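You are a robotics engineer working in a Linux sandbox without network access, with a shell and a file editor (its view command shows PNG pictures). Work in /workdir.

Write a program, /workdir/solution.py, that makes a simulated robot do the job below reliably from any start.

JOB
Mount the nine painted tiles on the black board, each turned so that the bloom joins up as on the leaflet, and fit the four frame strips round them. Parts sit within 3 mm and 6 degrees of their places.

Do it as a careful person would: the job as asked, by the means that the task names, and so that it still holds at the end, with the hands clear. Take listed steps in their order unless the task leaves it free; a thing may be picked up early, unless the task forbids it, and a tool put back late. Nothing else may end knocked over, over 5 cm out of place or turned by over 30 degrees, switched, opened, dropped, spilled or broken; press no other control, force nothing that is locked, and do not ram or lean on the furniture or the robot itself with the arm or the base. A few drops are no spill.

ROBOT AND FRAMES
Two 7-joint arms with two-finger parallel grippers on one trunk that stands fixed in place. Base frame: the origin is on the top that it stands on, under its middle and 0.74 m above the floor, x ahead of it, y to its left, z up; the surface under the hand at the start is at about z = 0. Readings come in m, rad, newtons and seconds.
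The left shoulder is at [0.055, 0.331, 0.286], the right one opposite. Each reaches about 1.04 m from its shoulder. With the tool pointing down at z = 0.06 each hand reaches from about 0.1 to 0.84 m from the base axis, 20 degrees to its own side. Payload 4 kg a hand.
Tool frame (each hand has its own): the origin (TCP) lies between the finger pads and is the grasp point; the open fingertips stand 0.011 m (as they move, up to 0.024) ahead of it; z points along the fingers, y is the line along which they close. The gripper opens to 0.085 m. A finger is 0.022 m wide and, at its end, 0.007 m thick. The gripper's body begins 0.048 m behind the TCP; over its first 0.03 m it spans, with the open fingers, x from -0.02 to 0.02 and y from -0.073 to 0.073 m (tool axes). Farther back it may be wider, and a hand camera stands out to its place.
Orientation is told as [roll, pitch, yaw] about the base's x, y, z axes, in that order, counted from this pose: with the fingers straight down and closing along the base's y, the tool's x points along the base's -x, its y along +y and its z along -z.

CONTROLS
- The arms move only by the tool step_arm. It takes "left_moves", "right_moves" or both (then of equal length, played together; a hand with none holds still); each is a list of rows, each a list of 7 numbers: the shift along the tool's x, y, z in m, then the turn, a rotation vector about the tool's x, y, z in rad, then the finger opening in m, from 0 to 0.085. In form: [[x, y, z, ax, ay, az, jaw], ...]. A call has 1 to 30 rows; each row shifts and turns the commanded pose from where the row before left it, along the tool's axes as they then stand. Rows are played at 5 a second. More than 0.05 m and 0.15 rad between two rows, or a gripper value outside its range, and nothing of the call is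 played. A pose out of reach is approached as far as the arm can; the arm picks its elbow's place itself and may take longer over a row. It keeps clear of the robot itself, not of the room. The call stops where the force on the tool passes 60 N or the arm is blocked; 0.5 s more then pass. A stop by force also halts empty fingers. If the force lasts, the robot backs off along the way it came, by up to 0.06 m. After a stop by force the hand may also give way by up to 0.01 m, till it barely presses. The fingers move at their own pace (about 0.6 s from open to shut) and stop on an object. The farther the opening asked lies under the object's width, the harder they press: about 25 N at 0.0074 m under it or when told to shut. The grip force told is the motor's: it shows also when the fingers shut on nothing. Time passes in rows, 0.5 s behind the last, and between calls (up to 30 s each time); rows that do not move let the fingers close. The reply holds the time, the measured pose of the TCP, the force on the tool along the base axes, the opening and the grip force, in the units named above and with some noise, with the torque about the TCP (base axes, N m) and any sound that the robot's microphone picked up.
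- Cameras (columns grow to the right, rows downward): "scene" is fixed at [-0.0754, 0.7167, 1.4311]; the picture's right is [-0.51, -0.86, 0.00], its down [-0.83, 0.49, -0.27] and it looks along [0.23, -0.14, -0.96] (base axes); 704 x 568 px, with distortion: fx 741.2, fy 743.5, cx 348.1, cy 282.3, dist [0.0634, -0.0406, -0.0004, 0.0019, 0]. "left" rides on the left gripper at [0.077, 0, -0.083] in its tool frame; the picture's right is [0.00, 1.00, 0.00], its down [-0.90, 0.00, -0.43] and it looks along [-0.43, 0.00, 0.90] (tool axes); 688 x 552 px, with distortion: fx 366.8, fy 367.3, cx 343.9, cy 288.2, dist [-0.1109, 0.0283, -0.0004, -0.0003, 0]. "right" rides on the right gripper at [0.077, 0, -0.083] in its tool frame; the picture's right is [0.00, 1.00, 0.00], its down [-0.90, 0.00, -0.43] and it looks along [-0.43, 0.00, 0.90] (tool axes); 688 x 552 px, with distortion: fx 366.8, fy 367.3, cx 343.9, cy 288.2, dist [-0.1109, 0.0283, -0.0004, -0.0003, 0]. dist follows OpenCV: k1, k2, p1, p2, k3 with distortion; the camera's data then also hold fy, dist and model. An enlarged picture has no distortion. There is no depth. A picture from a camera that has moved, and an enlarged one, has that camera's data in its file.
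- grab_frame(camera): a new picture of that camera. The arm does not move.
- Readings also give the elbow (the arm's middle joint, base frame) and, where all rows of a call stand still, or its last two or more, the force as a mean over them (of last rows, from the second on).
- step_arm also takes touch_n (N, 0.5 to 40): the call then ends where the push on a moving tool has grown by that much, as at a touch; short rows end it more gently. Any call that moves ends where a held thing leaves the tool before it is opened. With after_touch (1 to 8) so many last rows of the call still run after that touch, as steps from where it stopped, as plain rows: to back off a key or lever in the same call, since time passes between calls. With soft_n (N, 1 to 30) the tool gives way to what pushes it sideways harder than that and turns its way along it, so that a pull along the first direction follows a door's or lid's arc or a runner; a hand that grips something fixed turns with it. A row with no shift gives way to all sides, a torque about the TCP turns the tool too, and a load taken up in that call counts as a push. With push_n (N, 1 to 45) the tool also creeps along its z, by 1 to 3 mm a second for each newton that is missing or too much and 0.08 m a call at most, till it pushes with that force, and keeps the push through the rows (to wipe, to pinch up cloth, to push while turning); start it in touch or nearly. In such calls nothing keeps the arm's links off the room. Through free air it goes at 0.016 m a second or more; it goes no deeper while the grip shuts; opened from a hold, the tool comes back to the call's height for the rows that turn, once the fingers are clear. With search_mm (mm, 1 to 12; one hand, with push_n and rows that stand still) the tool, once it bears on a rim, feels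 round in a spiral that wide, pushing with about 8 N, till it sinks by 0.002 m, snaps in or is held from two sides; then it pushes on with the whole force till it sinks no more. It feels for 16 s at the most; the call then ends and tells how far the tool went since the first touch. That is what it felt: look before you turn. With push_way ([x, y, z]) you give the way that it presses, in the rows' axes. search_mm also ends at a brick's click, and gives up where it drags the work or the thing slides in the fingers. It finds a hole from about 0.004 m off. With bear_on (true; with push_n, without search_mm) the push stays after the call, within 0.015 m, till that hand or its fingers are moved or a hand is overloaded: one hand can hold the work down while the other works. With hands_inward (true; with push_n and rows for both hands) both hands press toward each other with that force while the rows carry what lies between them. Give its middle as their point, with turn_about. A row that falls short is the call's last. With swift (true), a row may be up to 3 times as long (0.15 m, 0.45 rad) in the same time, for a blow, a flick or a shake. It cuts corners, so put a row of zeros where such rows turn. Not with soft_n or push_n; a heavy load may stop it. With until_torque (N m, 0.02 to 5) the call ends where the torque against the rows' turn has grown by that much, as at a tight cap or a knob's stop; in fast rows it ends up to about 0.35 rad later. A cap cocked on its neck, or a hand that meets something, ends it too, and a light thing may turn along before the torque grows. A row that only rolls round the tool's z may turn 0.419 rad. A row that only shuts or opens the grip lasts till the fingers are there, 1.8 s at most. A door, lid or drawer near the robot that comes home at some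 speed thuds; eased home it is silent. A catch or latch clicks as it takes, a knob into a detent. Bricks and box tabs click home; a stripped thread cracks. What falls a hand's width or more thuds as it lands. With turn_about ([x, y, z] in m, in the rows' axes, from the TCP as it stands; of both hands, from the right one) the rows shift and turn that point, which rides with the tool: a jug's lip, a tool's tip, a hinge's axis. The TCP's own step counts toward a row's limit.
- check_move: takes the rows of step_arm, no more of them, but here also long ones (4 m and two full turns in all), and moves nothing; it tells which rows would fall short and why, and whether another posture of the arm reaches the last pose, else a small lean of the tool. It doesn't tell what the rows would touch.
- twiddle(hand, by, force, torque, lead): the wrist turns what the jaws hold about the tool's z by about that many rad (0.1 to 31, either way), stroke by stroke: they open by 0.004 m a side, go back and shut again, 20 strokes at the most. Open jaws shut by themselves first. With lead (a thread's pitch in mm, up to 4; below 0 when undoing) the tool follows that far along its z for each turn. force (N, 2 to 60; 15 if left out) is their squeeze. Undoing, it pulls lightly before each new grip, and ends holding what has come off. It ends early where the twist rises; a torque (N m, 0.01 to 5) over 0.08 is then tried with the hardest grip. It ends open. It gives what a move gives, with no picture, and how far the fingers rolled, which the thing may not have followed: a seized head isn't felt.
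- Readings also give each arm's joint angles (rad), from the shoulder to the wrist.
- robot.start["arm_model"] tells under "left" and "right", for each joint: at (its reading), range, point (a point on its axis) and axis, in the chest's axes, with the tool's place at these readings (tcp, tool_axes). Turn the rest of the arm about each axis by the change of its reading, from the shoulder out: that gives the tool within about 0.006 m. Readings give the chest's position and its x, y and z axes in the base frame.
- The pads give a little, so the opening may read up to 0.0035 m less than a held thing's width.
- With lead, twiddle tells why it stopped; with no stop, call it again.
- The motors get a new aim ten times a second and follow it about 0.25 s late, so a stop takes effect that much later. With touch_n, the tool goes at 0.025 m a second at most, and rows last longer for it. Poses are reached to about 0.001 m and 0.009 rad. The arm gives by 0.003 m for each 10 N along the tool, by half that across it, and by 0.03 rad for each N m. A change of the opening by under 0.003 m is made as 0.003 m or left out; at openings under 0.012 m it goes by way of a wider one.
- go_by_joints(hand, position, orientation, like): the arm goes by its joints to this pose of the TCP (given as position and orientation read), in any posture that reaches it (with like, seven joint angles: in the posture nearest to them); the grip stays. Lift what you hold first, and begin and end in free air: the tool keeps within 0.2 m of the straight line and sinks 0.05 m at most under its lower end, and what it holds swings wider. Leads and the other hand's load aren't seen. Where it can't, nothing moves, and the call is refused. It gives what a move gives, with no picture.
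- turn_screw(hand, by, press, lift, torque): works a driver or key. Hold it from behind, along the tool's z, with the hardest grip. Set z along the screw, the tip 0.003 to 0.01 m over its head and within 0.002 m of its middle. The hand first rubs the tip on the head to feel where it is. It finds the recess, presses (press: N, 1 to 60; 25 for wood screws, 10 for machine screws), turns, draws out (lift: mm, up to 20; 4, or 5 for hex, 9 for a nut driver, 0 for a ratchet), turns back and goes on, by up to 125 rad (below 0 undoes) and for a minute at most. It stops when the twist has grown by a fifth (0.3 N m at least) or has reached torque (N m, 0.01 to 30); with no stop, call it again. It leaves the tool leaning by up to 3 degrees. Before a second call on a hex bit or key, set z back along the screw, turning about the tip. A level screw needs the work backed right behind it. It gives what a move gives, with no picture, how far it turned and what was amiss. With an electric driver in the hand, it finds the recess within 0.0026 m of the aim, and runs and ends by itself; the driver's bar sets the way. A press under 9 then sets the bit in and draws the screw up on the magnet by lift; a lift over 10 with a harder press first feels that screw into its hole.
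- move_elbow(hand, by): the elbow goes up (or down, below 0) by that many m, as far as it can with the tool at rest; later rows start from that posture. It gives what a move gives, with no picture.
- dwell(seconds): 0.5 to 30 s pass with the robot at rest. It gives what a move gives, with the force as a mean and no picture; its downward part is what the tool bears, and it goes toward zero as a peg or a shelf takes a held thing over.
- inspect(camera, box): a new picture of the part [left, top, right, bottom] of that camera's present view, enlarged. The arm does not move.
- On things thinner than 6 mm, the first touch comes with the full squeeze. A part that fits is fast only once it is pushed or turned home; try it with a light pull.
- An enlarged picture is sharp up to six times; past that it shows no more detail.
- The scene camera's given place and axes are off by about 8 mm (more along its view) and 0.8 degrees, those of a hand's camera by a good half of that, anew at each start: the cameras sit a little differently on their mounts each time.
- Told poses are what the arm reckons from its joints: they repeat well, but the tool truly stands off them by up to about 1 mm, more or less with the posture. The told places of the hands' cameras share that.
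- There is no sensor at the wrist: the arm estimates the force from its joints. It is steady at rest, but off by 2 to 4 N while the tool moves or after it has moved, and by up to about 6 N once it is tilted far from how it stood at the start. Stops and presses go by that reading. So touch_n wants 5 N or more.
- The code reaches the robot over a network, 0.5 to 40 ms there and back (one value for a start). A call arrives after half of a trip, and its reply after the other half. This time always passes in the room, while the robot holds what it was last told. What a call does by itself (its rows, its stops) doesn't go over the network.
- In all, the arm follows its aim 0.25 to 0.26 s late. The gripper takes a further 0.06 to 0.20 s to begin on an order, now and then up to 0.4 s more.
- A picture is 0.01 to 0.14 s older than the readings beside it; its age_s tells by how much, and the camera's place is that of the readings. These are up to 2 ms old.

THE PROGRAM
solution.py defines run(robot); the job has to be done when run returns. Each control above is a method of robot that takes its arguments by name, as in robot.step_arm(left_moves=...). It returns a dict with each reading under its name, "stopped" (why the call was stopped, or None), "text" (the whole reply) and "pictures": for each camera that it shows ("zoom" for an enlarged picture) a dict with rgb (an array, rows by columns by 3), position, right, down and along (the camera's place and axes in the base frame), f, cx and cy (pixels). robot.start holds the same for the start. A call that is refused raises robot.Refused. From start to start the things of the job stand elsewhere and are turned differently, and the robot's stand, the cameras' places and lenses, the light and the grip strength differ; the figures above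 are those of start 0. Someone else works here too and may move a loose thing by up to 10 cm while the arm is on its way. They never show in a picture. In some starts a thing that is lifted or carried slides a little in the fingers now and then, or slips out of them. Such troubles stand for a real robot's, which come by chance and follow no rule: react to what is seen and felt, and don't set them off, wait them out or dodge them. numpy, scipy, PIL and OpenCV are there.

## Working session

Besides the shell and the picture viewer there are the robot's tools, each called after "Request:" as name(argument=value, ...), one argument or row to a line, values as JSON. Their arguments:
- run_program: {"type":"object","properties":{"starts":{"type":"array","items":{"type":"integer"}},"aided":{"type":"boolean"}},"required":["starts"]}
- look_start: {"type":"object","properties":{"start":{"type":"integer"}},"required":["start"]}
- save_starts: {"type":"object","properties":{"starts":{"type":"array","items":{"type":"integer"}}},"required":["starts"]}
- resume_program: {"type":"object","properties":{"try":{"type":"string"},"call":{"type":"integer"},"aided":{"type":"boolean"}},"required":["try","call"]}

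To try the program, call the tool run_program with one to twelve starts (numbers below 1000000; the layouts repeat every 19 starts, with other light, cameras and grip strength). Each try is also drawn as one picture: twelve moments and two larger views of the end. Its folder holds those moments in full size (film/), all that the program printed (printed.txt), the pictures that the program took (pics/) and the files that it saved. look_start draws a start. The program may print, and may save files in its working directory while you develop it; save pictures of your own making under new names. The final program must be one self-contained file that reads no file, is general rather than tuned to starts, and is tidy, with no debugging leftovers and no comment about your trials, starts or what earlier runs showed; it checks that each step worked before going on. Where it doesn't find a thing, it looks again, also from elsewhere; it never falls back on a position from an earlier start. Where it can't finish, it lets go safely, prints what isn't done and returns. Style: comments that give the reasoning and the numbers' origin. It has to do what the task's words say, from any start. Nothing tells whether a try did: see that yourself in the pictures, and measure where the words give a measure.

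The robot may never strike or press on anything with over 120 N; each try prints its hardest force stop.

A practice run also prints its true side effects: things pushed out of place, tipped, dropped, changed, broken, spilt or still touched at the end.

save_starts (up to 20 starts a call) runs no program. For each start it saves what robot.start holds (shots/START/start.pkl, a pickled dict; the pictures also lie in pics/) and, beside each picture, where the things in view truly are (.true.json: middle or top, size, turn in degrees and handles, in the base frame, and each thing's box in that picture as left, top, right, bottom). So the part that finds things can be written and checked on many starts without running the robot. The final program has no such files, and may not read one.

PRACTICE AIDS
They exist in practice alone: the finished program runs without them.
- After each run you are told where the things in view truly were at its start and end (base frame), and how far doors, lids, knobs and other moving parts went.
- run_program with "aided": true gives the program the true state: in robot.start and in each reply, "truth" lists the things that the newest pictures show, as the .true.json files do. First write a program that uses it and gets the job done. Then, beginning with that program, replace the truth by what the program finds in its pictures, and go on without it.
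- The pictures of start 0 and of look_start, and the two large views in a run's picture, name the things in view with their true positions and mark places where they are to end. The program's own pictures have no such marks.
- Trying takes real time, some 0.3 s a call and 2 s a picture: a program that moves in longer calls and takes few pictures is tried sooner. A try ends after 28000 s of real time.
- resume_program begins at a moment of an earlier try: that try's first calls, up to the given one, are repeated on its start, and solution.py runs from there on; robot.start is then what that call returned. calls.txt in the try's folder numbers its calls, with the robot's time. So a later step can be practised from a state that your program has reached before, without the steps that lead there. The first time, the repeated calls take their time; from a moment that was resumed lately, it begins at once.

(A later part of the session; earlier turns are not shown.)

```bash
cd /workdir; cat src/b_vision.py
```

```text
# ---------------------------------------------------------------- pictures

def blur(image, sigma):
    return cv2.GaussianBlur(image, (0, 0), sigma)


def camera_pose(picture):
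    pose = np.eye(4)
    pose[:3, :3] = Rotation.from_matrix(np.c_[picture["right"], picture["down"], picture["along"]]).as_matrix()
    pose[:3, 3] = picture["position"]
    return pose


class View:
    """A hand camera's picture, free of distortion, with the pose that it was taken from."""

    def __init__(self, picture, arm):
        self.arm, self.told, self.f = arm, camera_pose(picture), picture["f"]
        self.zoom = self.f / arm.lens["f"]
        self.centre = np.array([picture["cx"], picture["cy"]]) - 0.5  # told from a pixel's corner
        rgb = picture["rgb"]
        self.free = np.ones(rgb.shape[:2], np.uint8)
        if "dist" in picture:
            lens = np.array([[self.f, 0, self.centre[0]], [0, picture["fy"], self.centre[1]], [0, 0, 1]])
            border = 40  # straightening a barrel lens pushes the picture's rim outward
            self.centre = self.centre + border
            plain = np.array([[self.f, 0, self.centre[0]], [0, self.f, self.centre[1]], [0, 0, 1]])
            size = (rgb.shape[1] + 2 * border, rgb.shape[0] + 2 * border)
            maps = cv2.initUndistortRectifyMap(lens, np.asarray(picture["dist"]), None, plain, size, cv2.CV_32FC1)
            rgb = cv2.remap(rgb, *maps, cv2.INTER_CUBIC, borderMode=cv2.BORDER_REPLICATE)
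            self.free = cv2.remap(self.free, *maps, cv2.INTER_NEAREST)
        self.rgb = rgb
        margin = 0.001 if arm.calibrated else 0.005  # the told mount is some 5 mm off
        for low, high in finger_boxes(arm.opening):
            box = corners(np.subtract(low, margin), np.add(high, margin))
            self.free = self.without(apply(self.tool, box))

    @property
    def pose(self):
        return self.told @ self.arm.correction

    @property
    def tool(self):
        """The tool's pose at the moment of the picture, finer than the readings give it."""
        return self.told @ inverse(MOUNT)

    def pixels(self, in_camera):
        return in_camera[..., :2] / np.maximum(in_camera[..., 2:], 0.005) * self.f + self.centre

    def project(self, points):
        return self.pixels(apply(inverse(self.pose), points))

    def at_height(self, pixels, z):
        """Where the rays through some pixels come down to the height(s) z."""
        pose = self.pose
        rays = np.c_[(np.asarray(pixels, float) - self.centre) / self.f, np.ones(len(pixels))] @ pose[:3, :3].T
        return pose[:3, 3] + rays * ((z - pose[2, 3]) / np.minimum(rays[:, 2], -0.01))[:, None]

    def without(self, *solids):
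        """The mask of usable pixels, less those that some solids cover."""
        free = self.free.copy()
        for solid in solids:
            hull = cv2.convexHull(np.clip(self.project(solid), -2e4, 2e4).astype(np.int32))
            cv2.fillConvexPoly(free, hull, 0)
        return free

    def shows(self, points):
        """The share of some points that lie in the usable picture."""
        return sample(self.free, self.project(points)[None], nearest=True).mean()

    def channel(self, name):
        """A grey picture in which one kind of thing is high and its surroundings are low."""
        red, green, blue = cv2.split(blur(self.rgb.astype(np.float32), 0.7))
        most, least = np.maximum(np.maximum(red, green), blue), np.minimum(np.minimum(red, green), blue)
        if name == "dark":
            return -most / max(np.median(most[self.free > 0]), 60.0)
        if name == "colour":
            return (most - least) / (most + 20)
        if name in ("no blue", "no green"):  # oak print and black lack blue, purple and black lack green
            return -(blue if name == "no blue" else green) / 150
        if name == "warm":  # oak has 0.4 of the light round it; a pixel's own light would shift dark edges
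            light = blur(cv2.dilate(red + blue, np.ones((7, 7))), 2)
            return np.clip((red - blue) / (light + 20) / 0.4, -0.1, 1)
        # In oak, green lies 0.6 of the way from blue to red, unlike in red or yellow paint.
        hue = np.exp(-((green - blue) / np.maximum(red - blue, 5) - 0.6) ** 2 / 0.06)
        return np.clip((red - blue) / (red + blue + 20) / 0.4, -0.1, 1) * (hue if name == "oak" else 1)


def sample(image, pixels, nearest=False):
    pixels = np.clip(pixels, -1e4, 1e4).astype(np.float32)
    return cv2.remap(image, pixels[..., 0], pixels[..., 1], cv2.INTER_NEAREST if nearest else cv2.INTER_LINEAR)


def plane_grid(half, spacing):
    """x and y of a square grid round the origin; x grows with the columns, y with the rows."""
    steps = np.arange(-round(half / spacing), round(half / spacing) + 1) * spacing
    return np.meshgrid(steps, steps)


def scan(view, image, z, shape, half, yaws, spacing, count):
    """The best few (score, pose) of a flat shape at height z anywhere in a picture.

    shape(x, y) gives two masks: where the image should be high and where it should be low.
    The score is the difference of the two means, taken in a map of the table from above.
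    """
    middle = view.at_height([view.centre - (0, 0.2 * view.f)], z)[0]
    x, y = plane_grid(min(0.5, 1.3 * np.linalg.norm(middle - view.pose[:3, 3])), spacing)
    x, y = x + middle[0], y + middle[1]
    pixels = view.project(np.stack([x, y, np.full_like(x, z)], -1))
    seen = sample(view.free, pixels, nearest=True) > 0
    if not seen.any():
        return []
    top = sample(image, pixels)
    top = np.where(seen, top - np.median(top[seen]), 0).astype(np.float32)  # unseen counts as table
    u, v = plane_grid(half, spacing)
    best, best_yaw = np.full(top.shape, -np.inf), np.zeros(top.shape)
    for yaw in yaws:
        high, low = shape(u * np.cos(yaw) + v * np.sin(yaw), v * np.cos(yaw) - u * np.sin(yaw))
        score = cv2.filter2D(top, -1, (high / high.sum() - low / low.sum()).astype(np.float32),
                             borderType=cv2.BORDER_CONSTANT)
        best_yaw[score > best] = yaw
        best = np.maximum(best, score)
    found = []
    for _ in range(count):
        at = np.unravel_index(best.argmax(), best.shape)
        found.append((best[at], rigid(x[at], y[at], 0, best_yaw[at])))
        high, _ = shape(*apply(inverse(found[-1][1]), np.stack([x, y, 0 * x], -1))[..., :2].transpose(2, 0, 1))
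        hull = cv2.convexHull(cv2.findNonZero(high.astype(np.uint8)))
        best[cv2.dilate(cv2.fillConvexPoly(np.zeros(top.shape, np.uint8), hull, 1), np.ones((5, 5))) > 0] = -np.inf
    return found


# ---------------------------------------------------------------- fitting outlines

def gauss_newton(residual, x, spread, noise, steps, scale=np.inf):
    """Least squares with a prior x = 0 +- spread; a spread of 0 fixes that number.

    Residuals well beyond `scale` are outliers and lose their weight.
    """
    free = np.flatnonzero(spread)
    x, prior = x.copy(), 1 / np.asarray(spread, float)[free] ** 2
    for _ in range(steps):
        r = residual(x)
        slopes = np.array([(residual(x + 1e-4 * np.eye(len(x))[i]) - r) / 1e-4 for i in free])
        weighted = slopes / (1 + (r / scale) ** 2) / noise ** 2
        x[free] -= np.linalg.solve(weighted @ slopes.T + np.diag(prior), weighted @ r + prior * x[free])
    return x


def outline_edges(view, image, free, solid, to_camera, reach, foot):
    """Looks across a convex solid's outline for the place where the image falls off.

    Returns points on the solid's edges, their outward normals in the picture, the pixels found
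    and which of them are real edges. Stretches that are hidden, out of view or below `foot` are left out.
    """
    pixels = view.pixels(apply(to_camera, solid))
    hull = cv2.convexHull(np.clip(pixels, -1e4, 1e4).astype(np.float32), returnPoints=False)[:, 0]
    points, normals = [], []
    for i, j in zip(hull, np.roll(hull, -1)):
        along = pixels[j] - pixels[i]
        length = max(np.linalg.norm(along), 1e-6)
        count = int(np.clip(length / (5 * view.zoom), 1, 60))
        points.append(solid[i] + np.outer((np.arange(count) + 0.5) / count, solid[j] - solid[i]))
        normals.append(np.tile([along[1] / length, -along[0] / length], (count, 1)))
    points, normals = np.concatenate(points), np.concatenate(normals)
    step = 0.5 * max(1.0, view.zoom / 2)
    offsets = np.arange(-round(reach / step) - 3, round(reach / step) + 4) * step
    lines = view.pixels(apply(to_camera, points))[:, None] + offsets[:, None] * normals[:, None]
    seen = sample(free, lines, nearest=True).all(1) & (points[:, 2] > foot)
    if not seen.any():
        return points[seen], normals[seen], normals[seen], seen[seen]
    points, normals, lines = points[seen], normals[seen], lines[seen]
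    profile = sample(image, lines)
    fall, offsets = profile[:, :-4] - profile[:, 4:], offsets[3:-3]
    before, top, after = fall[:, :-2], fall[:, 1:-1], fall[:, 2:]
    peaks = (top > 0.06) & (top >= before) & (top >= after)  # grain stays under 0.06 in all channels
    best = np.arange(len(top)), (peaks * top * (1 - 0.4 * (offsets / reach) ** 2)).argmax(1)  # nearer ones count more
    offset = offsets[best[1]] + step * 0.5 * (before - after)[best] / np.minimum((before - 2 * top + after)[best], -1e-6)
    return points, normals, lines[:, lines.shape[1] // 2] + offset[:, None] * normals, peaks[best]


def fit_outlines(views, groups, locate, spread, reaches, covers=()):
    """Moves a model till its outlines lie on the edges in some pictures.

    groups: (channel, solids). locate(view, x) is the model's pose in that camera for the unknowns
    x, whose prior is 0 +- spread. Each round looks for edges within the next of `reaches` (in m),
    but not where `covers` hide the model. Blur makes an outline seem a little wider or narrower,
    so each group's swelling is an unknown too.
    Returns x and, for each group, how many outline points are in view and how many of them fit.
    """
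    size = len(spread)
    x, spread = np.zeros(size + len(groups)), np.r_[spread, [1.0] * len(groups)]
    images = [[view.channel(name) for name, _ in groups] for view in views]
    masks = [view.without(*covers) for view in views]
    for reach in reaches:
        edges = []
        for view, channels, free in zip(views, images, masks):
            to_camera = locate(view, x[:size])
            for g, (name, solids) in enumerate(groups):
                foot = 0.001 if name == "dark" else -np.inf  # a dark thing's foot merges with its shadow
                depths = [max(apply(to_camera, solid.mean(0))[2], 0.08) for solid in solids]
                found = [outline_edges(view, channels[g], free, solid, to_camera, max(reach * view.f / depth, 3), foot)
                         for solid, depth in zip(solids, depths)]
                edges.append((view, g, *map(np.concatenate, zip(*found))))
        group = np.concatenate([np.full(len(edge[2]), edge[1]) for edge in edges])
        real = np.concatenate([edge[5] for edge in edges])

        def misses(x):  # in pixels of the plain picture
            return np.concatenate([
                (((view.pixels(apply(locate(view, x[:size]), points)) - pixels) * normals).sum(1) + x[size + g])
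                / view.zoom for view, g, points, normals, pixels, _ in edges])

        if real.sum() >= 10:
            # Neighbouring points share their errors: all together count as about 20 of 0.3 px.
            x = gauss_newton(lambda x: misses(x)[real], x, spread, 0.3 * np.sqrt(real.sum() / 20), 4,
                             scale=max(0.5, 300 * reach))
    fits = real & (abs(misses(x)) < 1.0)
    return x[:size], np.bincount(group, minlength=len(groups)), np.bincount(group[fits], minlength=len(groups))


def fit_pose(view, groups, pose, spread, reaches, covers=()):
    """fit_outlines for one thing in one picture; the spread is along the thing's own axes."""
    to_camera = inverse(view.pose) @ pose
    x, seen, fits = fit_outlines([view], groups, lambda _, x: to_camera @ rigid(*x), spread, reaches, covers)
    return pose @ rigid(*x), seen, fits


FLAT = (0.02, 0.02, 0, 0.2, 0, 0)  # the spread of a thing that lies flat at a known height
FREE = (0.02, 0.02, 0.02, 0.2, 0.2, 0.2)
WIDE, NARROW = (0.008, 0.005, 0.003, 0.0015, 0.0015), (0.003, 0.0015, 0.0015)
BOARD_OUTLINES = [("dark", [SLAB]), ("warm", PEGS), ("warm", DOWELS)]
STRIP_OUTLINES = [("warm", [STRIP_BODY]), ("dark", HOLES)]


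# ---------------------------------------------------------------- finding the things

def board_guesses(view):
    """Dark between the nine cells and along the rim; lighter on the cells, bare or tiled, and round it."""
    def shape(x, y):
        out = np.maximum(abs(x), abs(y))
        off_cell = np.maximum(abs(x - nearest_turn(0, x, PITCH)), abs(y - nearest_turn(0, y, PITCH)))
        cell = (off_cell < PEG / 2) & (out < 1.5 * PITCH)
        dark = (out < BOARD / 2) & ((off_cell > TILE[0] / 2) | (out > 1.5 * PITCH))
        return dark, cell | ((out > BOARD / 2) & (out < BOARD / 2 + 0.008))
    return scan(view, view.channel("dark"), BOARD_TOP + 0.004, shape, 0.19, np.radians(np.arange(0, 90, 3)), 0.004, 2)


def strip_guesses(view):
    """A band of oak with something else on both sides and beyond its ends."""
    def shape(x, y):
        band = (abs(x) < 0.11) & (abs(y) < 0.009)
        beside = (abs(x) < 0.11) & (abs(abs(y) - 0.021) < 0.004)
        return band, beside | ((abs(abs(x) - 0.135) < 0.015) & (abs(y) < 0.009))
    return scan(view, view.channel("oak"), 0.75 * STRIP[2], shape, 0.152, np.radians(np.arange(0, 180, 3)), 0.004, 6)


def find_disc(view):
    """(quality, pose) of the clock face: a dark or coloured ring, not oak, with a round outline."""
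    def shape(x, y):
        radius = np.hypot(x, y)
        return abs(radius - DISC_RADIUS + 0.012) < 0.011, abs(radius - DISC_RADIUS - 0.008) < 0.007
    image = view.channel("colour") - view.channel("oak").clip(0) + view.channel("dark")
    for _, guess in scan(view, image, DISC_TOP, shape, 0.11, [0.0], 0.004, 1):
        rim = [("no green", [circle(DISC_RADIUS, DISC_TOP, count=64)])]
        pose, seen, fits = fit_pose(view, rim, guess, (0.02, 0.02, 0.002, 0, 0, 0), WIDE)
        if seen[0] >= 40 and fits[0] >= 0.75 * seen[0]:
            return fits[0], pose
    return 0, None


PANEL_CORNERS = np.array([(-1, -1, 0), (-1, 1, 0), (1, 1, 0), (1, -1, 0)]) * PANEL / 2
PANEL_ON_CARD = rigid(0, 0, PANEL_HEIGHT, roll=QUARTER - CARD_LEAN)


def find_panel(view):
    """The pose of the leaflet's view FROM ABOVE (x right, y up the card), or None.

    Of all four-cornered patches of ink only this one is a square of the right size when its
    corners are set at the heights that they have on the leaning card.
    """
    model = apply(PANEL_ON_CARD, PANEL_CORNERS)
    blue, best = view.rgb[..., 2], (0.004, None)
    for level in (60, 85, 110, 135):
        ink = cv2.morphologyEx((blue < level).astype(np.uint8), cv2.MORPH_OPEN, np.ones((2, 2)))
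        for contour in cv2.findContours(ink, cv2.RETR_LIST, cv2.CHAIN_APPROX_SIMPLE)[0]:
            hull = cv2.convexHull(contour)
            area = cv2.contourArea(contour)
            if area < 900 or area < 0.9 * cv2.contourArea(hull):
                continue
            quad = cv2.approxPolyDP(hull, 0.03 * cv2.arcLength(hull, True), True)[:, 0]
            for shift in range(4 if len(quad) == 4 else 0):
                seen = view.at_height(np.roll(quad, shift, 0), model[:, 2])[:, :2] @ (1, 1j)
                flat = model[:, :2] @ (1, 1j)
                yaw = np.angle(np.vdot(flat, seen - seen.mean()))
                miss = abs(seen - seen.mean() - flat * np.exp(1j * yaw)).max()
                pose = rigid(seen.mean().real, seen.mean().imag, 0, yaw) @ PANEL_ON_CARD
                if miss < best[0] and is_framed(view, pose):
                    best = (miss, pose)
    return best[1]


def is_framed(view, panel):
    """Whether a panel shows oak all round and colour in its nine cells."""
    scale = PANEL / BOARD
    frame = np.concatenate([apply(place, [(x, 0, 0) for x in (-0.04, 0, 0.04)]) for place in STRIP_PLACES])
    cells = np.array([(x + 0.01, y + 0.01, 0) for x, y in CELLS])
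    warm, colour = (sample(view.channel(name), view.project(apply(panel, points * (scale, scale, 0)))[None])
                    for name, points in (("tan", frame), ("colour", cells)))
    return np.mean(warm > 0.5) > 0.8 and np.median(colour) > 0.4


# ---------------------------------------------------------------- the tiles' paintings

SAMPLES = 48  # a painting is compared on 48 x 48 points ...
PAINTED = 0.048  # ... over its inner 48 mm, as the leaflet draws lines along the tiles' edges


def cut_out(view, rgb, top, side=PAINTED):
    """The picture of a square in the xy plane of the pose `top`, and which points of it are seen."""
    quad = view.project(apply(top, np.array([(-1, -1, 0), (1, -1, 0), (1, 1, 0), (-1, 1, 0)]) * side / 2))
    size = 2 * SAMPLES
    warp = cv2.getPerspectiveTransform(np.float32([(0, 0), (size, 0), (size, size), (0, size)]) - 0.5, np.float32(quad))
    fine = cv2.warpPerspective(rgb, warp, (size, size), flags=cv2.INTER_LINEAR | cv2.WARP_INVERSE_MAP)
    return cv2.resize(fine, (SAMPLES, SAMPLES), interpolation=cv2.INTER_AREA)


def pattern(patch, sigma):
    """A patch's lines at one scale, evened out in contrast. The glaze's sheen is white, so grey is taken out."""
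    colour = patch - patch.mean(2, keepdims=True)
    lines = blur(colour, sigma) - blur(colour, 3 * sigma)
    return lines / np.sqrt(blur((lines ** 2).mean(2), 4 * sigma) + 9.0)[..., None]  # 3 levels are grain


def unit(rows):
    rows = rows - rows.mean(-1, keepdims=True)
    return rows / (np.linalg.norm(rows, axis=-1, keepdims=True) + 1e-6)


TILE_TOP = rigid(z=TILE[2] / 2)


def fit_painting(view, painting, pose, spread, sigmas=(3.0, 1.5, 0.8)):
    """Moves a tile till its painting matches the picture, from coarse to fine: (pose, correlation)."""
    rgb, x = view.rgb.astype(np.float32), np.zeros(6)
    for sigma in sigmas:
        wanted = unit(pattern(painting, sigma).ravel())

        def misses(x):
            return unit(pattern(cut_out(view, rgb, pose @ TILE_TOP @ rigid(*x)), sigma).ravel()) - wanted

        x = gauss_newton(misses, x, spread, 0.05, 5)
    return pose @ TILE_TOP @ rigid(*x) @ inverse(TILE_TOP), 1 - (misses(x) ** 2).sum() / 2


class Bloom:
    """The nine paintings, cut from an enlarged picture of the leaflet's view FROM ABOVE."""

    YAWS = np.radians(np.arange(0, 360, 10))
    SPACING = 0.0025

    def __init__(self, view, panel):
        scale, rgb = PANEL / BOARD, view.rgb.astype(np.float32)
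        self.paintings = [cut_out(view, rgb, panel @ rigid(x * scale, y * scale), PAINTED * scale) for x, y in CELLS]
        # For a first guess, each painting's inner disc is kept coarsely, in every turn.
        x, y = plane_grid(PAINTED / 2, self.SPACING)
        self.disc = np.hypot(x, y) < PAINTED / 2
        turned = np.exp(-1j * self.YAWS)[:, None] * (x + 1j * y)[self.disc]
        pixels = (np.stack([turned.real, turned.imag], -1) / PAINTED * SAMPLES + (SAMPLES - 1) / 2).clip(0, SAMPLES - 1)
        self.discs = np.array([unit(sample(blur(p, 1.5), pixels).reshape(len(self.YAWS), -1)) for p in self.paintings])

    def guesses(self, view):
        """(correlation, tile number, pose) for each patch of colour that is a tile's size."""
        def shape(x, y):
            return np.hypot(x, y) < 0.022, abs(np.hypot(x, y) - 0.045) < 0.008

        found, reach, rgb = [], 6, view.rgb.astype(np.float32)
        x, y = plane_grid(PAINTED / 2 + reach * self.SPACING, self.SPACING)
        for score, spot in scan(view, view.channel("colour"), TILE[2], shape, 0.056, [0.0], 0.004, 20):
            if score < 0.05:
                break
            smooth = blur(rgb, 0.001 * view.f / np.linalg.norm(spot[:3, 3] - view.pose[:3, 3]))
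            top = sample(smooth, view.project(apply(spot, np.stack([x, y, np.full_like(x, TILE[2])], -1))))
            windows = np.lib.stride_tricks.sliding_window_view(top, self.disc.shape, (0, 1))
            match = unit(windows.transpose(0, 1, 3, 4, 2)[:, :, self.disc].reshape(*windows.shape[:2], -1))
            match = np.tensordot(self.discs, match, (2, 2))
            number = match.max((1, 2, 3)).argmax()
            for _ in range(2):  # the best turn, and the best that is well apart from it
                turn, row, column = np.unravel_index(match[number].argmax(), match[number].shape)
                pose = spot @ rigid((column - reach) * self.SPACING, (row - reach) * self.SPACING, TILE[2] / 2, self.YAWS[turn])
                found.append((match[number, turn, row, column], number, pose))
                match[number, (turn + np.arange(-3, 4)) % len(self.YAWS)] = -1
        return sorted(found, key=lambda guess: -guess[0])
```

```bash
cd /workdir; cat src/c_arm.py src/d_world.py
```

```text
# ---------------------------------------------------------------- the arms

HIGH = 0.33  # at this height a hand passes over the leaflet, the tallest thing on the table


class Trouble(Exception):
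    """A step did not work out; the hand has to let go and look again."""


def raised(pose, by):
    return rigid(z=by) @ pose


def subdivided(path, shift, turn):
    """The poses (six numbers) that follow a path's first one in steps of at most shift and turn."""
    steps = []
    for a, b in zip(path, path[1:]):
        count = int(np.ceil(max(np.linalg.norm((b - a)[:3]) / shift, abs(b - a)[3:].sum() / turn, 1e-6)))
        steps += [a + (b - a) * (k + 1) / count for k in range(count)]
    return steps


def tool_pose(six):
    return rigid(*six) @ DOWN


class Arm:
    """One arm with its hand and camera. Its paths are lists of six numbers, with the yaw unwound."""

    UPPER, FORE, HAND, SHOULDER = 0.42, 0.314, 0.309, 0.286  # link lengths and height in arm_model

    def __init__(self, robot, name):
        self.robot, self.name, self.side = robot, name, 1 if name == "left" else -1
        self.base = np.array(robot.start["arm_model"][name]["point"][0][:2])
        self.jaw, self.correction, self.calibrated = OPEN, np.eye(4), False
        self.lens, self.offset = robot.start["pictures"][name], np.zeros(3)
        self.read(robot.start)
        self.align(View(self.lens, self), 1)
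        self.aim = self.at  # the pose that the arm has been told to hold; rows start from there

    def read(self, reply):
        self.joints, self.opening = reply[self.name + "_joint angles"], reply[self.name + "_opening"]
        self.at = np.r_[reply[self.name + "_position"] + self.offset, reply[self.name + "_orientation"][::-1]]
        # The wrist's two rolls add up to zero when the camera is on the side away from the arm's base.
        twist = self.joints[4] + self.joints[6]
        self.at[3] = nearest_turn(self.at[3], self.bearing(self.at) + np.pi - self.side * twist)

    @property
    def tool(self):
        return tool_pose(self.at)

    @property
    def flipped(self):
        """Whether the shoulder or the wrist is bent the other way, which leaves the joints little range."""
        return min(self.joints[1], self.joints[5]) < 0

    def align(self, view, share):
        """The TCP's readings stand off the camera's by a steady 1 mm or so; the camera's count."""
        change = share * (view.tool[:3, 3] - self.at[:3])
        self.offset, self.at = self.offset + change, self.at + np.r_[change, 0, 0, 0]

    def look(self):
        view = View(self.robot.grab_frame(camera=self.name)["pictures"][self.name], self)
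        self.align(view, 0.2)
        return view

    def wrist(self, tool):
        return apply(tool, (0, 0, -self.HAND)) - (*self.base, self.SHOULDER)

    def bearing(self, six):
        x, y, _ = self.wrist(tool_pose(six))
        return np.arctan2(y, x)

    def six(self, tool, near=None):
        """A pose's numbers, with the yaw next to another pose's or else within the last joint's range."""
        six = numbers(tool @ DOWN)
        six[3] = nearest_turn(six[3], self.bearing(six) + np.pi if near is None else near[3])
        return six

    def ease(self, tool):
        """How well a pose suits the arm with its elbow up: about the angle that is left to the nearest limit.

        The limits lie a little inside the joints' ranges. They also rule out the two postures where the
        arm would flip over: an upright upper arm, and a tool that leans outward as far as the forearm.
        """
        wrist = self.wrist(tool)
        span, out = np.linalg.norm(wrist), np.hypot(*wrist[:2])
        lift = np.arccos(np.clip((self.UPPER ** 2 + span ** 2 - self.FORE ** 2) / (2 * self.UPPER * span), -1, 1))
        rise = np.arctan2(wrist[2], out) + lift
        # Directions in the arm's upright plane, as outward + i upward.
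        forearm = (complex(out, wrist[2]) - self.UPPER * np.exp(1j * rise)) / self.FORE
        bend = forearm * complex(tool[:2, 2] @ wrist[:2] / out, -tool[2, 2])
        return min(4 * (span - 0.255), 10 * (0.715 - span), QUARTER - 0.1 - rise, bend.real - np.cos(1.95), bend.imag - 0.1)

    def reaches(self, tool):
        return self.ease(tool) > 0

    def outpost(self, bearing, radius, pitch=0.0, yaw=None):
        """A high pose at a bearing toward the arm's own side; without a yaw, the camera looks nearly outward."""
        bearing *= self.side
        x, y = self.base + radius * np.array([np.cos(bearing), np.sin(bearing)])
        return tool_pose((x, y, HIGH, bearing + self.side * 0.35 if yaw is None else yaw, pitch, 0))

    def viewpoint(self, point, distance, yaw, pitch):
        """The pose that shows a point in the middle of the picture's part above the fingers."""
        turned = tool_pose((0, 0, 0, yaw, pitch, 0))
        return rigid(*(point - apply(turned @ MOUNT, (0, -0.15 * distance, distance)))) @ turned

    def ways(self, start, end, level):
        """Paths between two poses that keep above a level: straight, or swinging round the base."""
        first, last = start.copy(), end.copy()
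        first[2], last[2] = max(start[2], level), max(end[2], level)
        yield [start, first, last, end]
        spokes = [complex(*(pose[:2] - self.base)) for pose in (first, last)]
        for radius in (None, 0.40, 0.33, 0.50):
            count = int(abs(np.angle(spokes[1]) - np.angle(spokes[0])) / 0.4) + 2
            swing = np.linspace(first, last, count)
            arc = (radius or np.linspace(*np.abs(spokes), count)) * np.exp(1j * np.linspace(*np.angle(spokes), count))
            swing[:, :2] = self.base + np.c_[arc.real, arc.imag]
            yield [start, first, *swing, last, end]

    def rows(self, path, shift, turn):
        tools = [tool_pose(six) for six in [self.aim] + subdivided([self.aim, *path], shift, turn)]
        steps = [inverse(a) @ b for a, b in zip(tools, tools[1:])]
        return [[*step[:3, 3].tolist(), *Rotation.from_matrix(step[:3, :3]).as_rotvec().tolist(), float(self.jaw)]
                for step in steps]

    def can_follow(self, path):
        """Asks the robot about a path, or about as much of it as check_move takes (30 rows, 4 m, two turns)."""
        rows = np.array([row for row in self.rows(path, 1.0, 1.5) if np.abs(row[:6]).max() > 1e-5][:30]).reshape(-1, 7)
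        used = np.cumsum(np.linalg.norm(rows[:, :6].reshape(-1, 2, 3), axis=2), axis=0)
        rows = rows[(used < (3.9, 12.0)).all(1)].tolist()
        return not rows or "fall short" not in self.robot.check_move(**{self.name + "_moves": rows})["text"]

    def play(self, path, shift=0.03, rest=1, **options):
        """Plays a path and some rows at rest; tells why they were stopped, if they were."""
        rows = self.rows(path, shift, 0.13) + [[0] * 6 + [float(self.jaw)]] * rest
        for first in range(0, len(rows), 30):
            try:
                reply = self.robot.step_arm(**{self.name + "_moves": rows[first:first + 30]}, **options)
            except self.robot.Refused as refusal:
                self.aim = self.at
                raise Trouble(f"the {self.name} arm refused to move: {refusal}") from refusal
            self.read(reply)
            if reply["stopped"]:
                self.aim = self.at
                return reply["stopped"]
        self.aim = path[-1] if path else self.aim
        return None

    def follow(self, path, shift=0.03):
        """Moves through free air and comes to rest, so that a picture taken next is sharp."""
        stopped = self.play(path, shift)
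        for _ in range(3):
            if not stopped and apart(self.tool, tool_pose(self.aim))[0] > 0.002:
                stopped = self.play([])  # a swinging elbow holds the tool back for a while
        distance, angle = apart(self.tool, tool_pose(path[-1]))
        if stopped or distance > 0.008 or angle > 0.05:
            self.aim = self.at
            raise Trouble(f"the {self.name} arm did not arrive: {stopped or 'it fell short'}")
        # The joints stick by about 0.4 mm and 4 mrad at random. A larger error means that the aim is
        # not known, as after a stop; making up for a smaller one in full would only rock the tool.
        error = self.at - self.aim
        self.aim = self.aim + error * np.where(abs(error) > [0.0015] * 3 + [0.006] * 3, 1, [0.5] * 3 + [0] * 3)

    def unwind(self, bearing):
        """Goes to an outpost by the joints, into the plain posture; False if the robot finds no way."""
        six = self.six(self.outpost(bearing, 0.44))
        try:
            self.read(self.robot.go_by_joints(hand=self.name, position=six[:3].tolist(),
                                              orientation=[0, 0, float(nearest_turn(six[3], 0))],
                                              like=[-bearing, 0.25, 0, 1.5, 0, 1.3, np.pi - 0.35]))
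        except self.robot.Refused:
            return False
        self.aim = self.at
        return True

    def settle(self, tool):
        """Comes down onto a pose in short steps, each of which makes up for the last one's error."""
        for z in (0.009, 0.006, 0.003, 0):
            self.follow([self.six(raised(tool, z), self.at)], 0.012)

    def lower_to(self, tool):
        """Creeps down to a pose, and tells if it stopped at a touch; 8 N is twice the force reading's drift."""
        return self.play([self.six(tool, self.at)], 0.005, rest=0, touch_n=8)

    def feel(self):
        """Feels round in a spiral for the hole or peg that the held part has missed, and presses it home."""
        self.play([], rest=2, push_n=8, search_mm=3, push_way=(-self.tool[2, :3]).tolist())
        self.aim = self.at

    def rise(self, by):
        self.follow([self.at + (0, 0, by, 0, 0, 0)], 0.012)

    @property
    def grips(self):
        """Whether something keeps the jaws from closing as far as they were told."""
        return self.opening > self.jaw + 0.004

    def holds(self, width):
        """Whether that is a part of this width; the pads give by up to 3.5 mm."""
        return self.grips and abs(self.opening - width) < 0.004

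    def set_jaw(self, opening):
        self.jaw = opening
        self.play([], rest=2)
# ---------------------------------------------------------------- what is known of the table

TILE_FACE = lattice((-0.022, -0.022, TILE[2] / 2), (0.022, 0.022, TILE[2] / 2), 0.008)
HALF_TURN = rigid(yaw=np.pi)


@dataclass(eq=False)
class Part:
    name: str
    size: np.ndarray
    body: np.ndarray
    places: list  # where on the board it may go
    painting: np.ndarray = None  # tiles alone have one
    pose: np.ndarray = None  # None while it is not known
    place: int = None  # which of its places it has been seen seated in
    mishaps: tuple = ()  # the moves that went wrong with it
    put_off: int = 0  # how often no move was found for it

    @property
    def is_tile(self):
        return self.painting is not None

    @property
    def width(self):
        return self.size[1]

    @property
    def guide(self):
        """The height of the peg or the dowels that it goes on."""
        return (PEG_TOP if self.is_tile else DOWEL_TOP) - BOARD_TOP

    @property
    def sockets(self):
        """The middles of the openings in its underside."""
        return [(x, 0, -self.size[2] / 2) for x in ((0,) if self.is_tile else (-DOWEL_ALONG, DOWEL_ALONG))]

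    def measure(self, view, pose, spread, covers=()):
        """(quality, pose) from a picture, starting at a guess; quality 0 if the part is not there."""
        if self.is_tile:
            pose, match = fit_painting(view, self.painting, pose, spread)
            # Other things match by up to 0.4. From afar the finest lines are lost, which lowers a true match.
            return match * (match > (0.7 if apart(view.pose, pose)[0] < 0.35 else 0.55)), pose
        pose, seen, fits = fit_pose(view, STRIP_OUTLINES, pose, spread, WIDE, covers)
        return fits.sum() * (fits[0] >= max(40, 0.6 * seen[0])), pose

    def resting(self, view, guess, covers, levels):
        """As measure(), for a part at rest: flat on the table or on one of some levels, unless it clearly is not."""
        quality, free = self.measure(view, guess, FREE, covers)
        near = free if quality else guess
        z = min(np.r_[0, levels] + self.size[2] / 2, key=lambda z: abs(z - near[2, 3]))
        x, y, _ = view.at_height(view.project(near[None, :3, 3]), z)[0]
        flat = self.measure(view, rigid(x, y, z, numbers(near)[3]), FLAT, covers)
        # Three more unknowns always fit a little better: by up to 2 % for a painting, 15 % for an outline.
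        return max(flat, (quality / (1.03 if self.is_tile else 1.2), free), key=lambda entry: entry[0])

    def locate(self, view, guess, covers, levels):
        """As resting(); only the mitres tell a strip's long side from its short one, and the frame hides them."""
        if self.is_tile:
            return self.resting(view, guess, covers, levels) if view.shows(apply(guess, TILE_FACE)) > 0.9 else (0, guess)
        quality, pose = self.resting(view, guess, covers, levels)
        if abs(pose[2, 3] - self.places[0][2, 3]) > 0.001:
            turned = self.resting(view, (pose if quality else guess) @ HALF_TURN, covers, levels)
            if turned[0] > quality + 2:
                return turned
        return quality, pose

    def study(self, view):
        """A close picture gives a tile's painting more truly than the leaflet, unless the glaze shines."""
        if self.is_tile and self.measure(view, self.pose, FLAT)[0] > 0.9:
            self.painting = cut_out(view, view.rgb.astype(np.float32), self.pose @ TILE_TOP)

    def grasp_in(self, view, grasp):
        """A grasp as a picture of the held part shows it now.

        Between the pads a part can only slide, and turn about the line along which they close.
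        """
        across = abs(grasp[1, 1]) > 0.5
        spread = (0.01, 0.001, 0.01, 0.01, 0.2, 0.01) if across else (0.001, 0.01, 0.01, 0.01, 0.01, 0.2)
        for down, along in itertools.product((0, 0.005, 0.01), (0, 0.006, -0.006)):
            guess = rigid(z=-down) @ view.tool @ rigid(along) @ inverse(grasp)
            quality, pose = self.measure(view, guess, spread)
            if quality:
                return inverse(pose) @ view.tool
        return grasp


def blocked(a, b):
    """Whether two parts would run well into each other, so that they cannot both be right."""
    inside = apply(inverse(a[1]) @ b[1], lattice(-0.3 * b[0], 0.3 * b[0], 0.005))
    return (abs(inside[:, :2]) < a[0][:2] / 2).all(1).any() and abs(a[1][2, 3] - b[1][2, 3]) < 0.012


class Obstacles:
    """Things in the way, as balls: rows of x, y, z and radius."""

    FAR = 0.02  # wider gaps than this need not be told apart

    def __init__(self, clouds):
        self.balls = np.concatenate([np.c_[points, np.full(len(points), radius)] for points, radius in clouds])

    def gap(self, pose, boxes):
        low, high = np.transpose(boxes, (1, 0, 2))
        local, radii = (self.balls[:, :3] - pose[:3, 3]) @ pose[:3, :3], self.balls[:, 3:]
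        near = ((local > low.min(0) - radii - self.FAR) & (local < high.max(0) + radii + self.FAR)).all(1)
        out = np.maximum(low - local[near, None], local[near, None] - high)
        gaps = np.linalg.norm(out.clip(0), axis=2) + out.max(2).clip(None, 0) - radii[near]
        return gaps.min(initial=self.FAR)

    def room(self, tool, opening, held=None):
        """How far the hand is from everything, the table included. held: (size, pose in the tool's frame)."""
        fingers = finger_boxes(opening)
        low, high = np.transpose(fingers + WRIST_BOXES, (1, 0, 2))
        lowest = tool[2, 3] + np.minimum(low * tool[2, :3], high * tool[2, :3]).sum(1).min()
        room = min(lowest, self.gap(tool, fingers), self.gap(tool, WRIST_BOXES) - 0.003)  # the wrist is known less well
        return room if held is None else min(room, self.gap(tool @ held[1], [(-held[0] / 2, held[0] / 2)]))


class World:
    def __init__(self, arms):
        self.posts = [(*arm.base, 0.055) for arm in arms] + [(0, 0, 0.06)]  # the arms' columns and the mast
        self.board = self.panel = self.disc = self.bloom = self.table = None
        self.parts = []

    def learn(self, bloom):
        self.bloom = bloom
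        self.parts = [Part(f"the tile for row {k // 3 + 1}, column {k % 3 + 1}", TILE, TILE_BODY, [TILE_PLACES[k]], painting)
                      for k, painting in enumerate(bloom.paintings)]
        self.parts += [Part(f"frame strip {k + 1}", STRIP, STRIP_BODY, STRIP_PLACES) for k in range(4)]

    def others(self, part=None):
        return [other for other in self.parts if other is not part and other.pose is not None]

    def loose(self):
        return [part for part in self.parts if part.place is None]

    def map_table(self):
        """Lists the spots that are surely on the table: those that lie among the things seen on it."""
        known = np.concatenate([apply(part.pose, part.body) for part in self.others()] + [apply(self.board, SLAB)])[:, :2]
        hull = cv2.convexHull(np.float32(known))
        self.table = [spot for spot in lattice(known.min(0), known.max(0), 0.025)
                      if cv2.pointPolygonTest(hull, spot.tolist(), True) > 0.03]

    def free_places(self, part):
        taken = [other.place for other in self.others(part) if other.places is part.places]
        return [k for k in range(len(part.places)) if k not in taken]

    def covers(self, part=None):
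        """The solids that may hide something in a picture, but for one part."""
        solids = [apply(other.pose, other.body) for other in self.others(part)]
        return solids + ([] if self.disc is None else [apply(self.disc, circle(DISC_RADIUS + 0.002, DISC_BOTTOM, DISC_TOP))])

    def obstacles(self, part=None):
        clouds = [(lattice((x, y, 0), (x, y, 0.32), 0.02), radius) for x, y, radius in self.posts]
        clouds += [(apply(other.pose, lattice(-other.size / 2, other.size / 2, 0.005)), 0) for other in self.others(part)]
        card = lattice((-CARD_WIDTH / 2, -0.07, 0), (CARD_WIDTH / 2, CARD_LENGTH - 0.06, 0), 0.015)
        if self.panel is not None:
            clouds.append((apply(self.panel, card - (PANEL_RIGHT, 0, 0)), 0.012))
        if self.board is not None:
            clouds += [(apply(self.board, lattice(solid.min(0), solid.max(0), 0.006)), 0) for solid in [SLAB] + PEGS]
            clouds += [(apply(self.board, solid), 0) for solid in DOWELS]
        if self.disc is not None:
            face = np.concatenate([circle(r, 0.048, count=int(1000 * r) + 1) for r in np.arange(0, DISC_RADIUS, 0.0058)])
            rest = lattice((-REST / 2, -REST / 2, 0), (REST / 2, REST / 2, DISC_BOTTOM), 0.008)
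            beyond = rigid(0.22, -0.225, yaw=-QUARTER) @ PANEL_ON_CARD  # that kit's leaflet stands behind it
            spot = rigid(*self.disc[:2, 3])
            clouds += [(apply(spot, face), 0.006), (apply(spot, rest), 0.005), (apply(spot @ beyond, card), 0.012)]
        return Obstacles(clouds)

    def set_board(self, pose):
        self.board = pose
        for part in self.parts:
            if part.place is not None:
                part.pose = pose @ part.places[part.place]

    def board_outlines(self):
        """The board's outlines that are still bare; inside a full frame, the frame's instead."""
        mounted = [(part.size, inverse(part.places[part.place])) for part in self.parts if part.place is not None]
        pegs, dowels = ([solid for solid in solids
                         if not any((abs(apply(into, solid.mean(0))) < size / 2).all() for size, into in mounted)]
                        for solids in (PEGS, DOWELS))
        groups = [("dark", [SLAB]), ("warm", pegs), ("warm", dowels)]
        return [group for group in groups if group[1]] if dowels else [("warm", [square(BOARD, BOARD_TOP, DOWEL_TOP)])]

    def measure_board(self, view, reaches=NARROW):
        """Brings the board up to date; False if the picture shows that it is not there."""
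        outlines = self.board_outlines()
        pose, seen, fits = fit_pose(view, outlines, self.board, (0.003, 0.003, 0, 0.0015, 0, 0), reaches,
                                    self.covers() if len(outlines) > 1 else ())
        if fits.sum() >= max(14, 0.55 * seen.sum()):  # a dowel alone has 16 points or more
            self.set_board(pose)
            return True
        return seen.sum() < 25

    def find_board(self, views):
        """Looks for the board anywhere, and keeps the turn that it had, or that of the leaflet."""
        found = []
        for view in views:
            for score, guess in board_guesses(view):
                if score > 0.2:
                    pose, seen, fits = fit_pose(view, BOARD_OUTLINES, guess, FLAT, WIDE)
                    if fits[0] >= max(40, 0.5 * seen[0]):
                        found.append((score, pose))
        if not found:
            return False
        x, y, _, yaw, _, _ = numbers(max(found, key=lambda entry: entry[0])[1])
        before = self.panel if self.board is None else self.board
        self.set_board(rigid(x, y, 0, nearest_turn(yaw, numbers(before)[3], QUARTER)))
        return True

    def find_disc(self, views):
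        self.disc = max(map(find_disc, views), key=lambda entry: entry[0])[1]

    def find_parts(self, views, wanted):
        """Looks for some parts anywhere in some pictures; the best fits claim their spots first."""
        found = []
        for part in wanted:
            part.pose = part.place = None
        tiles, strips = [part for part in wanted if part.is_tile], [part for part in wanted if not part.is_tile]
        for view in views:
            for likeness, number, guess in self.bloom.guesses(view) if tiles else []:
                if likeness > 0.4 and self.parts[number] in tiles:
                    found.append((view, *self.parts[number].locate(view, guess, (), self.levels(guess)), [self.parts[number]]))
            for score, guess in strip_guesses(view) if strips else []:
                if score > 0.2:
                    found.append((view, *strips[0].locate(view, guess, self.covers(), self.levels(guess)), strips))
        for _, quality, pose, parts in sorted(found, key=lambda entry: (not entry[0].arm.calibrated, -entry[1])):
            part = next((part for part in parts if part.pose is None), None)
            if quality and part and not any(blocked((part.size, pose), (other.size, other.pose)) for other in self.others()):
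                part.pose = pose

    def levels(self, pose):
        """What a part near some pose may lie on, besides the table."""
        return [BOARD_TOP] if abs(apply(inverse(self.board), pose[:3, 3])[:2]).max() < BOARD / 2 else []

    def track(self, view, part):
        """Measures a loose part again where it was; False if it is not seen there."""
        quality, pose = part.locate(view, part.pose, self.covers(part), self.levels(part.pose))
        if quality:
            part.pose = pose
        return bool(quality)

    def check_seat(self, part):
        """Notes the place that a part is seated in, if any: within four fifths of the job's limits."""
        part.place = None
        for k in self.free_places(part):
            x, y, z, yaw, pitch, roll = numbers(inverse(self.board @ part.places[k]) @ part.pose)
            if np.hypot(x, y) < 0.0024 and abs(z) < 0.003 and abs(yaw) < 0.084 and np.hypot(pitch, roll) < 0.09:
                part.place = k
        return part.place is not None
```

```bash
cd /workdir; cat src/e_plan.py
```

```text
# ---------------------------------------------------------------- planning a move

LOOK = 0.07  # the last look before a grasp is taken from this much higher
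CARRY = 0.047  # a carried part's underside: clear of the dowels, and a short fall if it slips
RELEASE = 0.006  # the jaws open by this much to let go


@dataclass
class Move:
    part: Part
    arm: Arm
    grasp: np.ndarray  # the tool's pose in the part's frame
    opening: float
    place: int  # on the board, or None for a spot on the table
    goal: np.ndarray
    hover: np.ndarray  # from the goal to where the part is held for a last look
    approach: list = None
    lift: list = None  # poses of the part
    origin: np.ndarray = None  # once the jaws have closed: where the part could be put back


def grasps(part):
    """(cost, grasp) by rising cost. Best is a deep grasp at the middle with the tool upright."""
    found = []
    for turn, pitch, along, depth in itertools.product(
            range(4) if part.is_tile else (0, 2), (0, 0.25, -0.25, 0.5, 0.7, 0.9),
            (0, 0.012, -0.012) if part.is_tile else (0, 0.02, -0.02, 0.04, -0.04, 0.07, -0.07), (0.011, 0.005)):
        # Under a tilt, a pad's corner reaches deeper than its middle.
        tips = rigid(along, 0, part.size[2] / 2 - depth * (1 - 0.5 * abs(np.sin(pitch))), 0, pitch)
        grasp = rigid(yaw=turn * QUARTER) @ tips @ DOWN @ rigid(z=-fingertip(part.width))
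        found.append((5 * abs(pitch) + 0.5 * (pitch < 0) + 6 * abs(along) / part.size[0] + 2 * (depth < 0.01), grasp))
    return sorted(found, key=lambda entry: entry[0])


def centred(grasp):
    """A grasp as it is once the closing pads have squared the part up and pushed it to their middle."""
    along_pads = np.round(grasp[:3, 1])
    tool = np.eye(4)
    tool[:3, :3] = Rotation.from_rotvec(np.cross(grasp[:3, 1], along_pads)).as_matrix() @ grasp[:3, :3]
    tool[:3, 3] = grasp[:3, 3] * (1 - abs(along_pads))
    return tool


def early_release(obstacles, part, tool):
    """How far above its seat a part has to be let go for the fingers to clear its neighbours."""
    heights = np.arange(0.001, part.guide, 0.001)
    return next((z for z in heights if obstacles.room(raised(tool, z), part.width + RELEASE) >= 0.001), part.guide)


def hovers(part):
    """Where to hold a part over its place. A strip leaves its dowels in view, best over the bare table."""
    up = CARRY - BOARD_TOP
    return [rigid(z=up)] if part.is_tile else [rigid(0, out, up + 0.01) for out in (0.045, 0.03, -0.03)]


def find_way(arm, obstacles, start, end, opening, level, held=None):
    """A path from six numbers to a pose that stays in reach and clear of everything, or None.

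    Where one of its ends is close to something or to a limit, the path may come as close.
    """
    ease = min(0, *(arm.ease(tool) - 0.02 for tool in (tool_pose(start), end)))
    margin = min(0.010, *(obstacles.room(tool, opening, held) - 0.001 for tool in (tool_pose(start), end)))
    near = apart(tool_pose(start), end)[0] < 0.03 and abs(arm.six(end, start)[3] - start[3]) < 0.3
    for z in sorted({level, level + 0.03, max(level, 0.2), max(level, HIGH)}):
        for path in arm.ways(start, arm.six(end, start if near else None), z):
            tools = [tool_pose(six) for six in subdivided(path, 0.02, 0.15)]
            if min(map(arm.ease, tools)) >= ease and all(obstacles.room(tool, opening, held) >= margin for tool in tools):
                return path[1:]
    return None


def lift_off(obstacles, part, grasp):
    """A part's way up to carrying height: straight, or first sideways from under something."""
    held, up = (part.size, inverse(grasp)), max(CARRY + part.size[2] / 2 - part.pose[2, 3], 0.02)
    margin = min(0.003, obstacles.room(raised(part.pose, 0.006) @ grasp, part.width, held)) - 0.001
    for shift in [0] + [r * 1j ** (k / 2) for r in (0.02, 0.04, 0.07, 0.1) for k in range(8)]:
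        path = np.array([(0, 0, 0.006), (shift.real, shift.imag, 0.006), (shift.real, shift.imag, up)])
        tools = [rigid(*step) @ part.pose @ grasp for step in subdivided(path, 0.008, 1)]
        if all(obstacles.room(tool, part.width, held) >= margin for tool in tools):
            return [rigid(*step) @ part.pose for step in path]
    return None


def carry_way(arm, obstacles, part, grasp, start, end):
    """The path that carries a part to a pose no lower than carrying height, or None."""
    level = (end @ grasp)[2, 3] + CARRY + part.size[2] / 2 - end[2, 3]
    return find_way(arm, obstacles, start, end @ grasp, part.width, level, (part.size, inverse(grasp)))


def places_for(world, obstacles, part, arm, grasp):
    """(cost, place, goal, hover) for each place on the board that a grasp allows.

    When it is let go, the part has to be about halfway down its guide; it slides down the rest.
    """
    for k in world.free_places(part):
        goal = world.board @ part.places[k]
        if arm.reaches(goal @ grasp) and (early := early_release(obstacles, part, goal @ grasp)) < 0.55 * part.guide:
            for hover in hovers(part):
                tool = goal @ hover @ grasp
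                if arm.reaches(tool) and obstacles.room(tool, part.width, (part.size, inverse(grasp))) > 0.006:
                    yield 100 * early + 0.5 * np.linalg.norm(goal[:3, 3] - part.pose[:3, 3]), k, goal, hover
                    break


def spots_for(world, obstacles, part, arm, grasp, mounters):
    """(cost, None, goal, hover) for a few free spots on the table where a second grasp will be easy."""
    here, found = numbers(part.pose), 0
    for x, y in sorted(world.table, key=lambda spot: np.hypot(*(spot - here[:2]))):
        if np.hypot(x - here[0], y - here[1]) < 0.04 or not any(0.3 < np.hypot(*(m.base - (x, y))) < 0.6 for m in mounters):
            continue
        for turn in (0, 0.4, -0.4):
            goal = rigid(x, y, part.size[2] / 2, here[3] + turn)
            apron = part.size / 2 + ((0.02, 0.02, 0.05) if part.is_tile else (0, 0.012, 0.05))
            if (arm.reaches(goal @ grasp) and arm.reaches(raised(goal, LOOK) @ grasp)
                    and obstacles.gap(goal, [(-apron, apron)]) > 0.012
                    and obstacles.room(goal @ grasp, part.width + 2 * RELEASE) > 0.003):
                yield 3 * np.hypot(x - here[0], y - here[1]), None, goal, rigid(z=CARRY)
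                found += 1
                break
        if found == 2:
            return


def moves(world, obstacles, part, arms, goals):
    """The moves whose two ends are in reach and clear, by rising cost; the first arm is preferred."""
    waiting = []
    for cost, grasp in grasps(part) + [(np.inf, None)]:
        waiting.sort(key=lambda entry: entry[0])
        while waiting and waiting[0][0] <= cost:
            yield waiting.pop(0)[1]
        if grasp is None:
            return
        tool = part.pose @ grasp
        able = [arm for arm in arms if arm.reaches(tool) and arm.reaches(raised(tool, LOOK))]
        if not able:
            continue
        room, opening = max((min(side, *(obstacles.room(raised(tool, z), part.width + 2 * side) for z in (0, 0.02, 0.045, LOOK))),
                             part.width + 2 * side) for side in (0.009, 0.006, 0.004))
        for arm in able if room >= 0.0025 else []:
            for extra, place, goal, hover in goals(arm, grasp):
                # Near the ends of the last joint's range the elbow has to swing out.
                strain = sum(abs(six[3] - arm.bearing(six) - np.pi) > 2.8 for six in map(arm.six, (tool, goal @ grasp)))
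                tried = sum(move.arm is arm and apart(move.grasp, grasp)[1] < 0.12 for move in part.mishaps)
                waiting.append((cost + extra + 300 * max(0.006 - room, 0) + 0.4 * strain + (arm is not arms[0]) + tried ** 2,
                                Move(part, arm, grasp, opening, place, goal, hover)))


def plan(world, part, arms, onto_board, turn_to):
    """The cheapest move of a part that the robot can follow all the way, or None.

    turn_to(arm) gets the other arm out of the way, which has to come before asking the robot.
    """
    obstacles, all_things = world.obstacles(part), world.obstacles()
    places = [world.board @ part.places[k] for k in world.free_places(part)]
    mounters = [arm for arm in arms if any(np.hypot(*(place[:2, 3] - arm.base)) < 0.7 for place in places)]

    def goals(arm, grasp):
        if onto_board:
            return places_for(world, obstacles, part, arm, grasp)
        return spots_for(world, obstacles, part, arm, grasp, mounters)

    for move in itertools.islice(moves(world, obstacles, part, arms, goals), 25):
        arm, grasp = move.arm, move.grasp
        move.lift = lift_off(obstacles, part, grasp)
        move.approach = move.lift and find_way(arm, all_things, arm.at, raised(part.pose @ grasp, LOOK), move.opening, 0.12)
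        if move.approach:
            path = [arm.six(pose @ grasp, move.approach[-1]) for pose in [part.pose] + move.lift]
            carry = carry_way(arm, obstacles, part, grasp, path[-1], move.goal @ move.hover)
            if carry:
                turn_to(arm)
                if arm.can_follow(move.approach + path + carry + [arm.six(move.goal @ grasp, carry[-1])]):
                    return move
    return None
```

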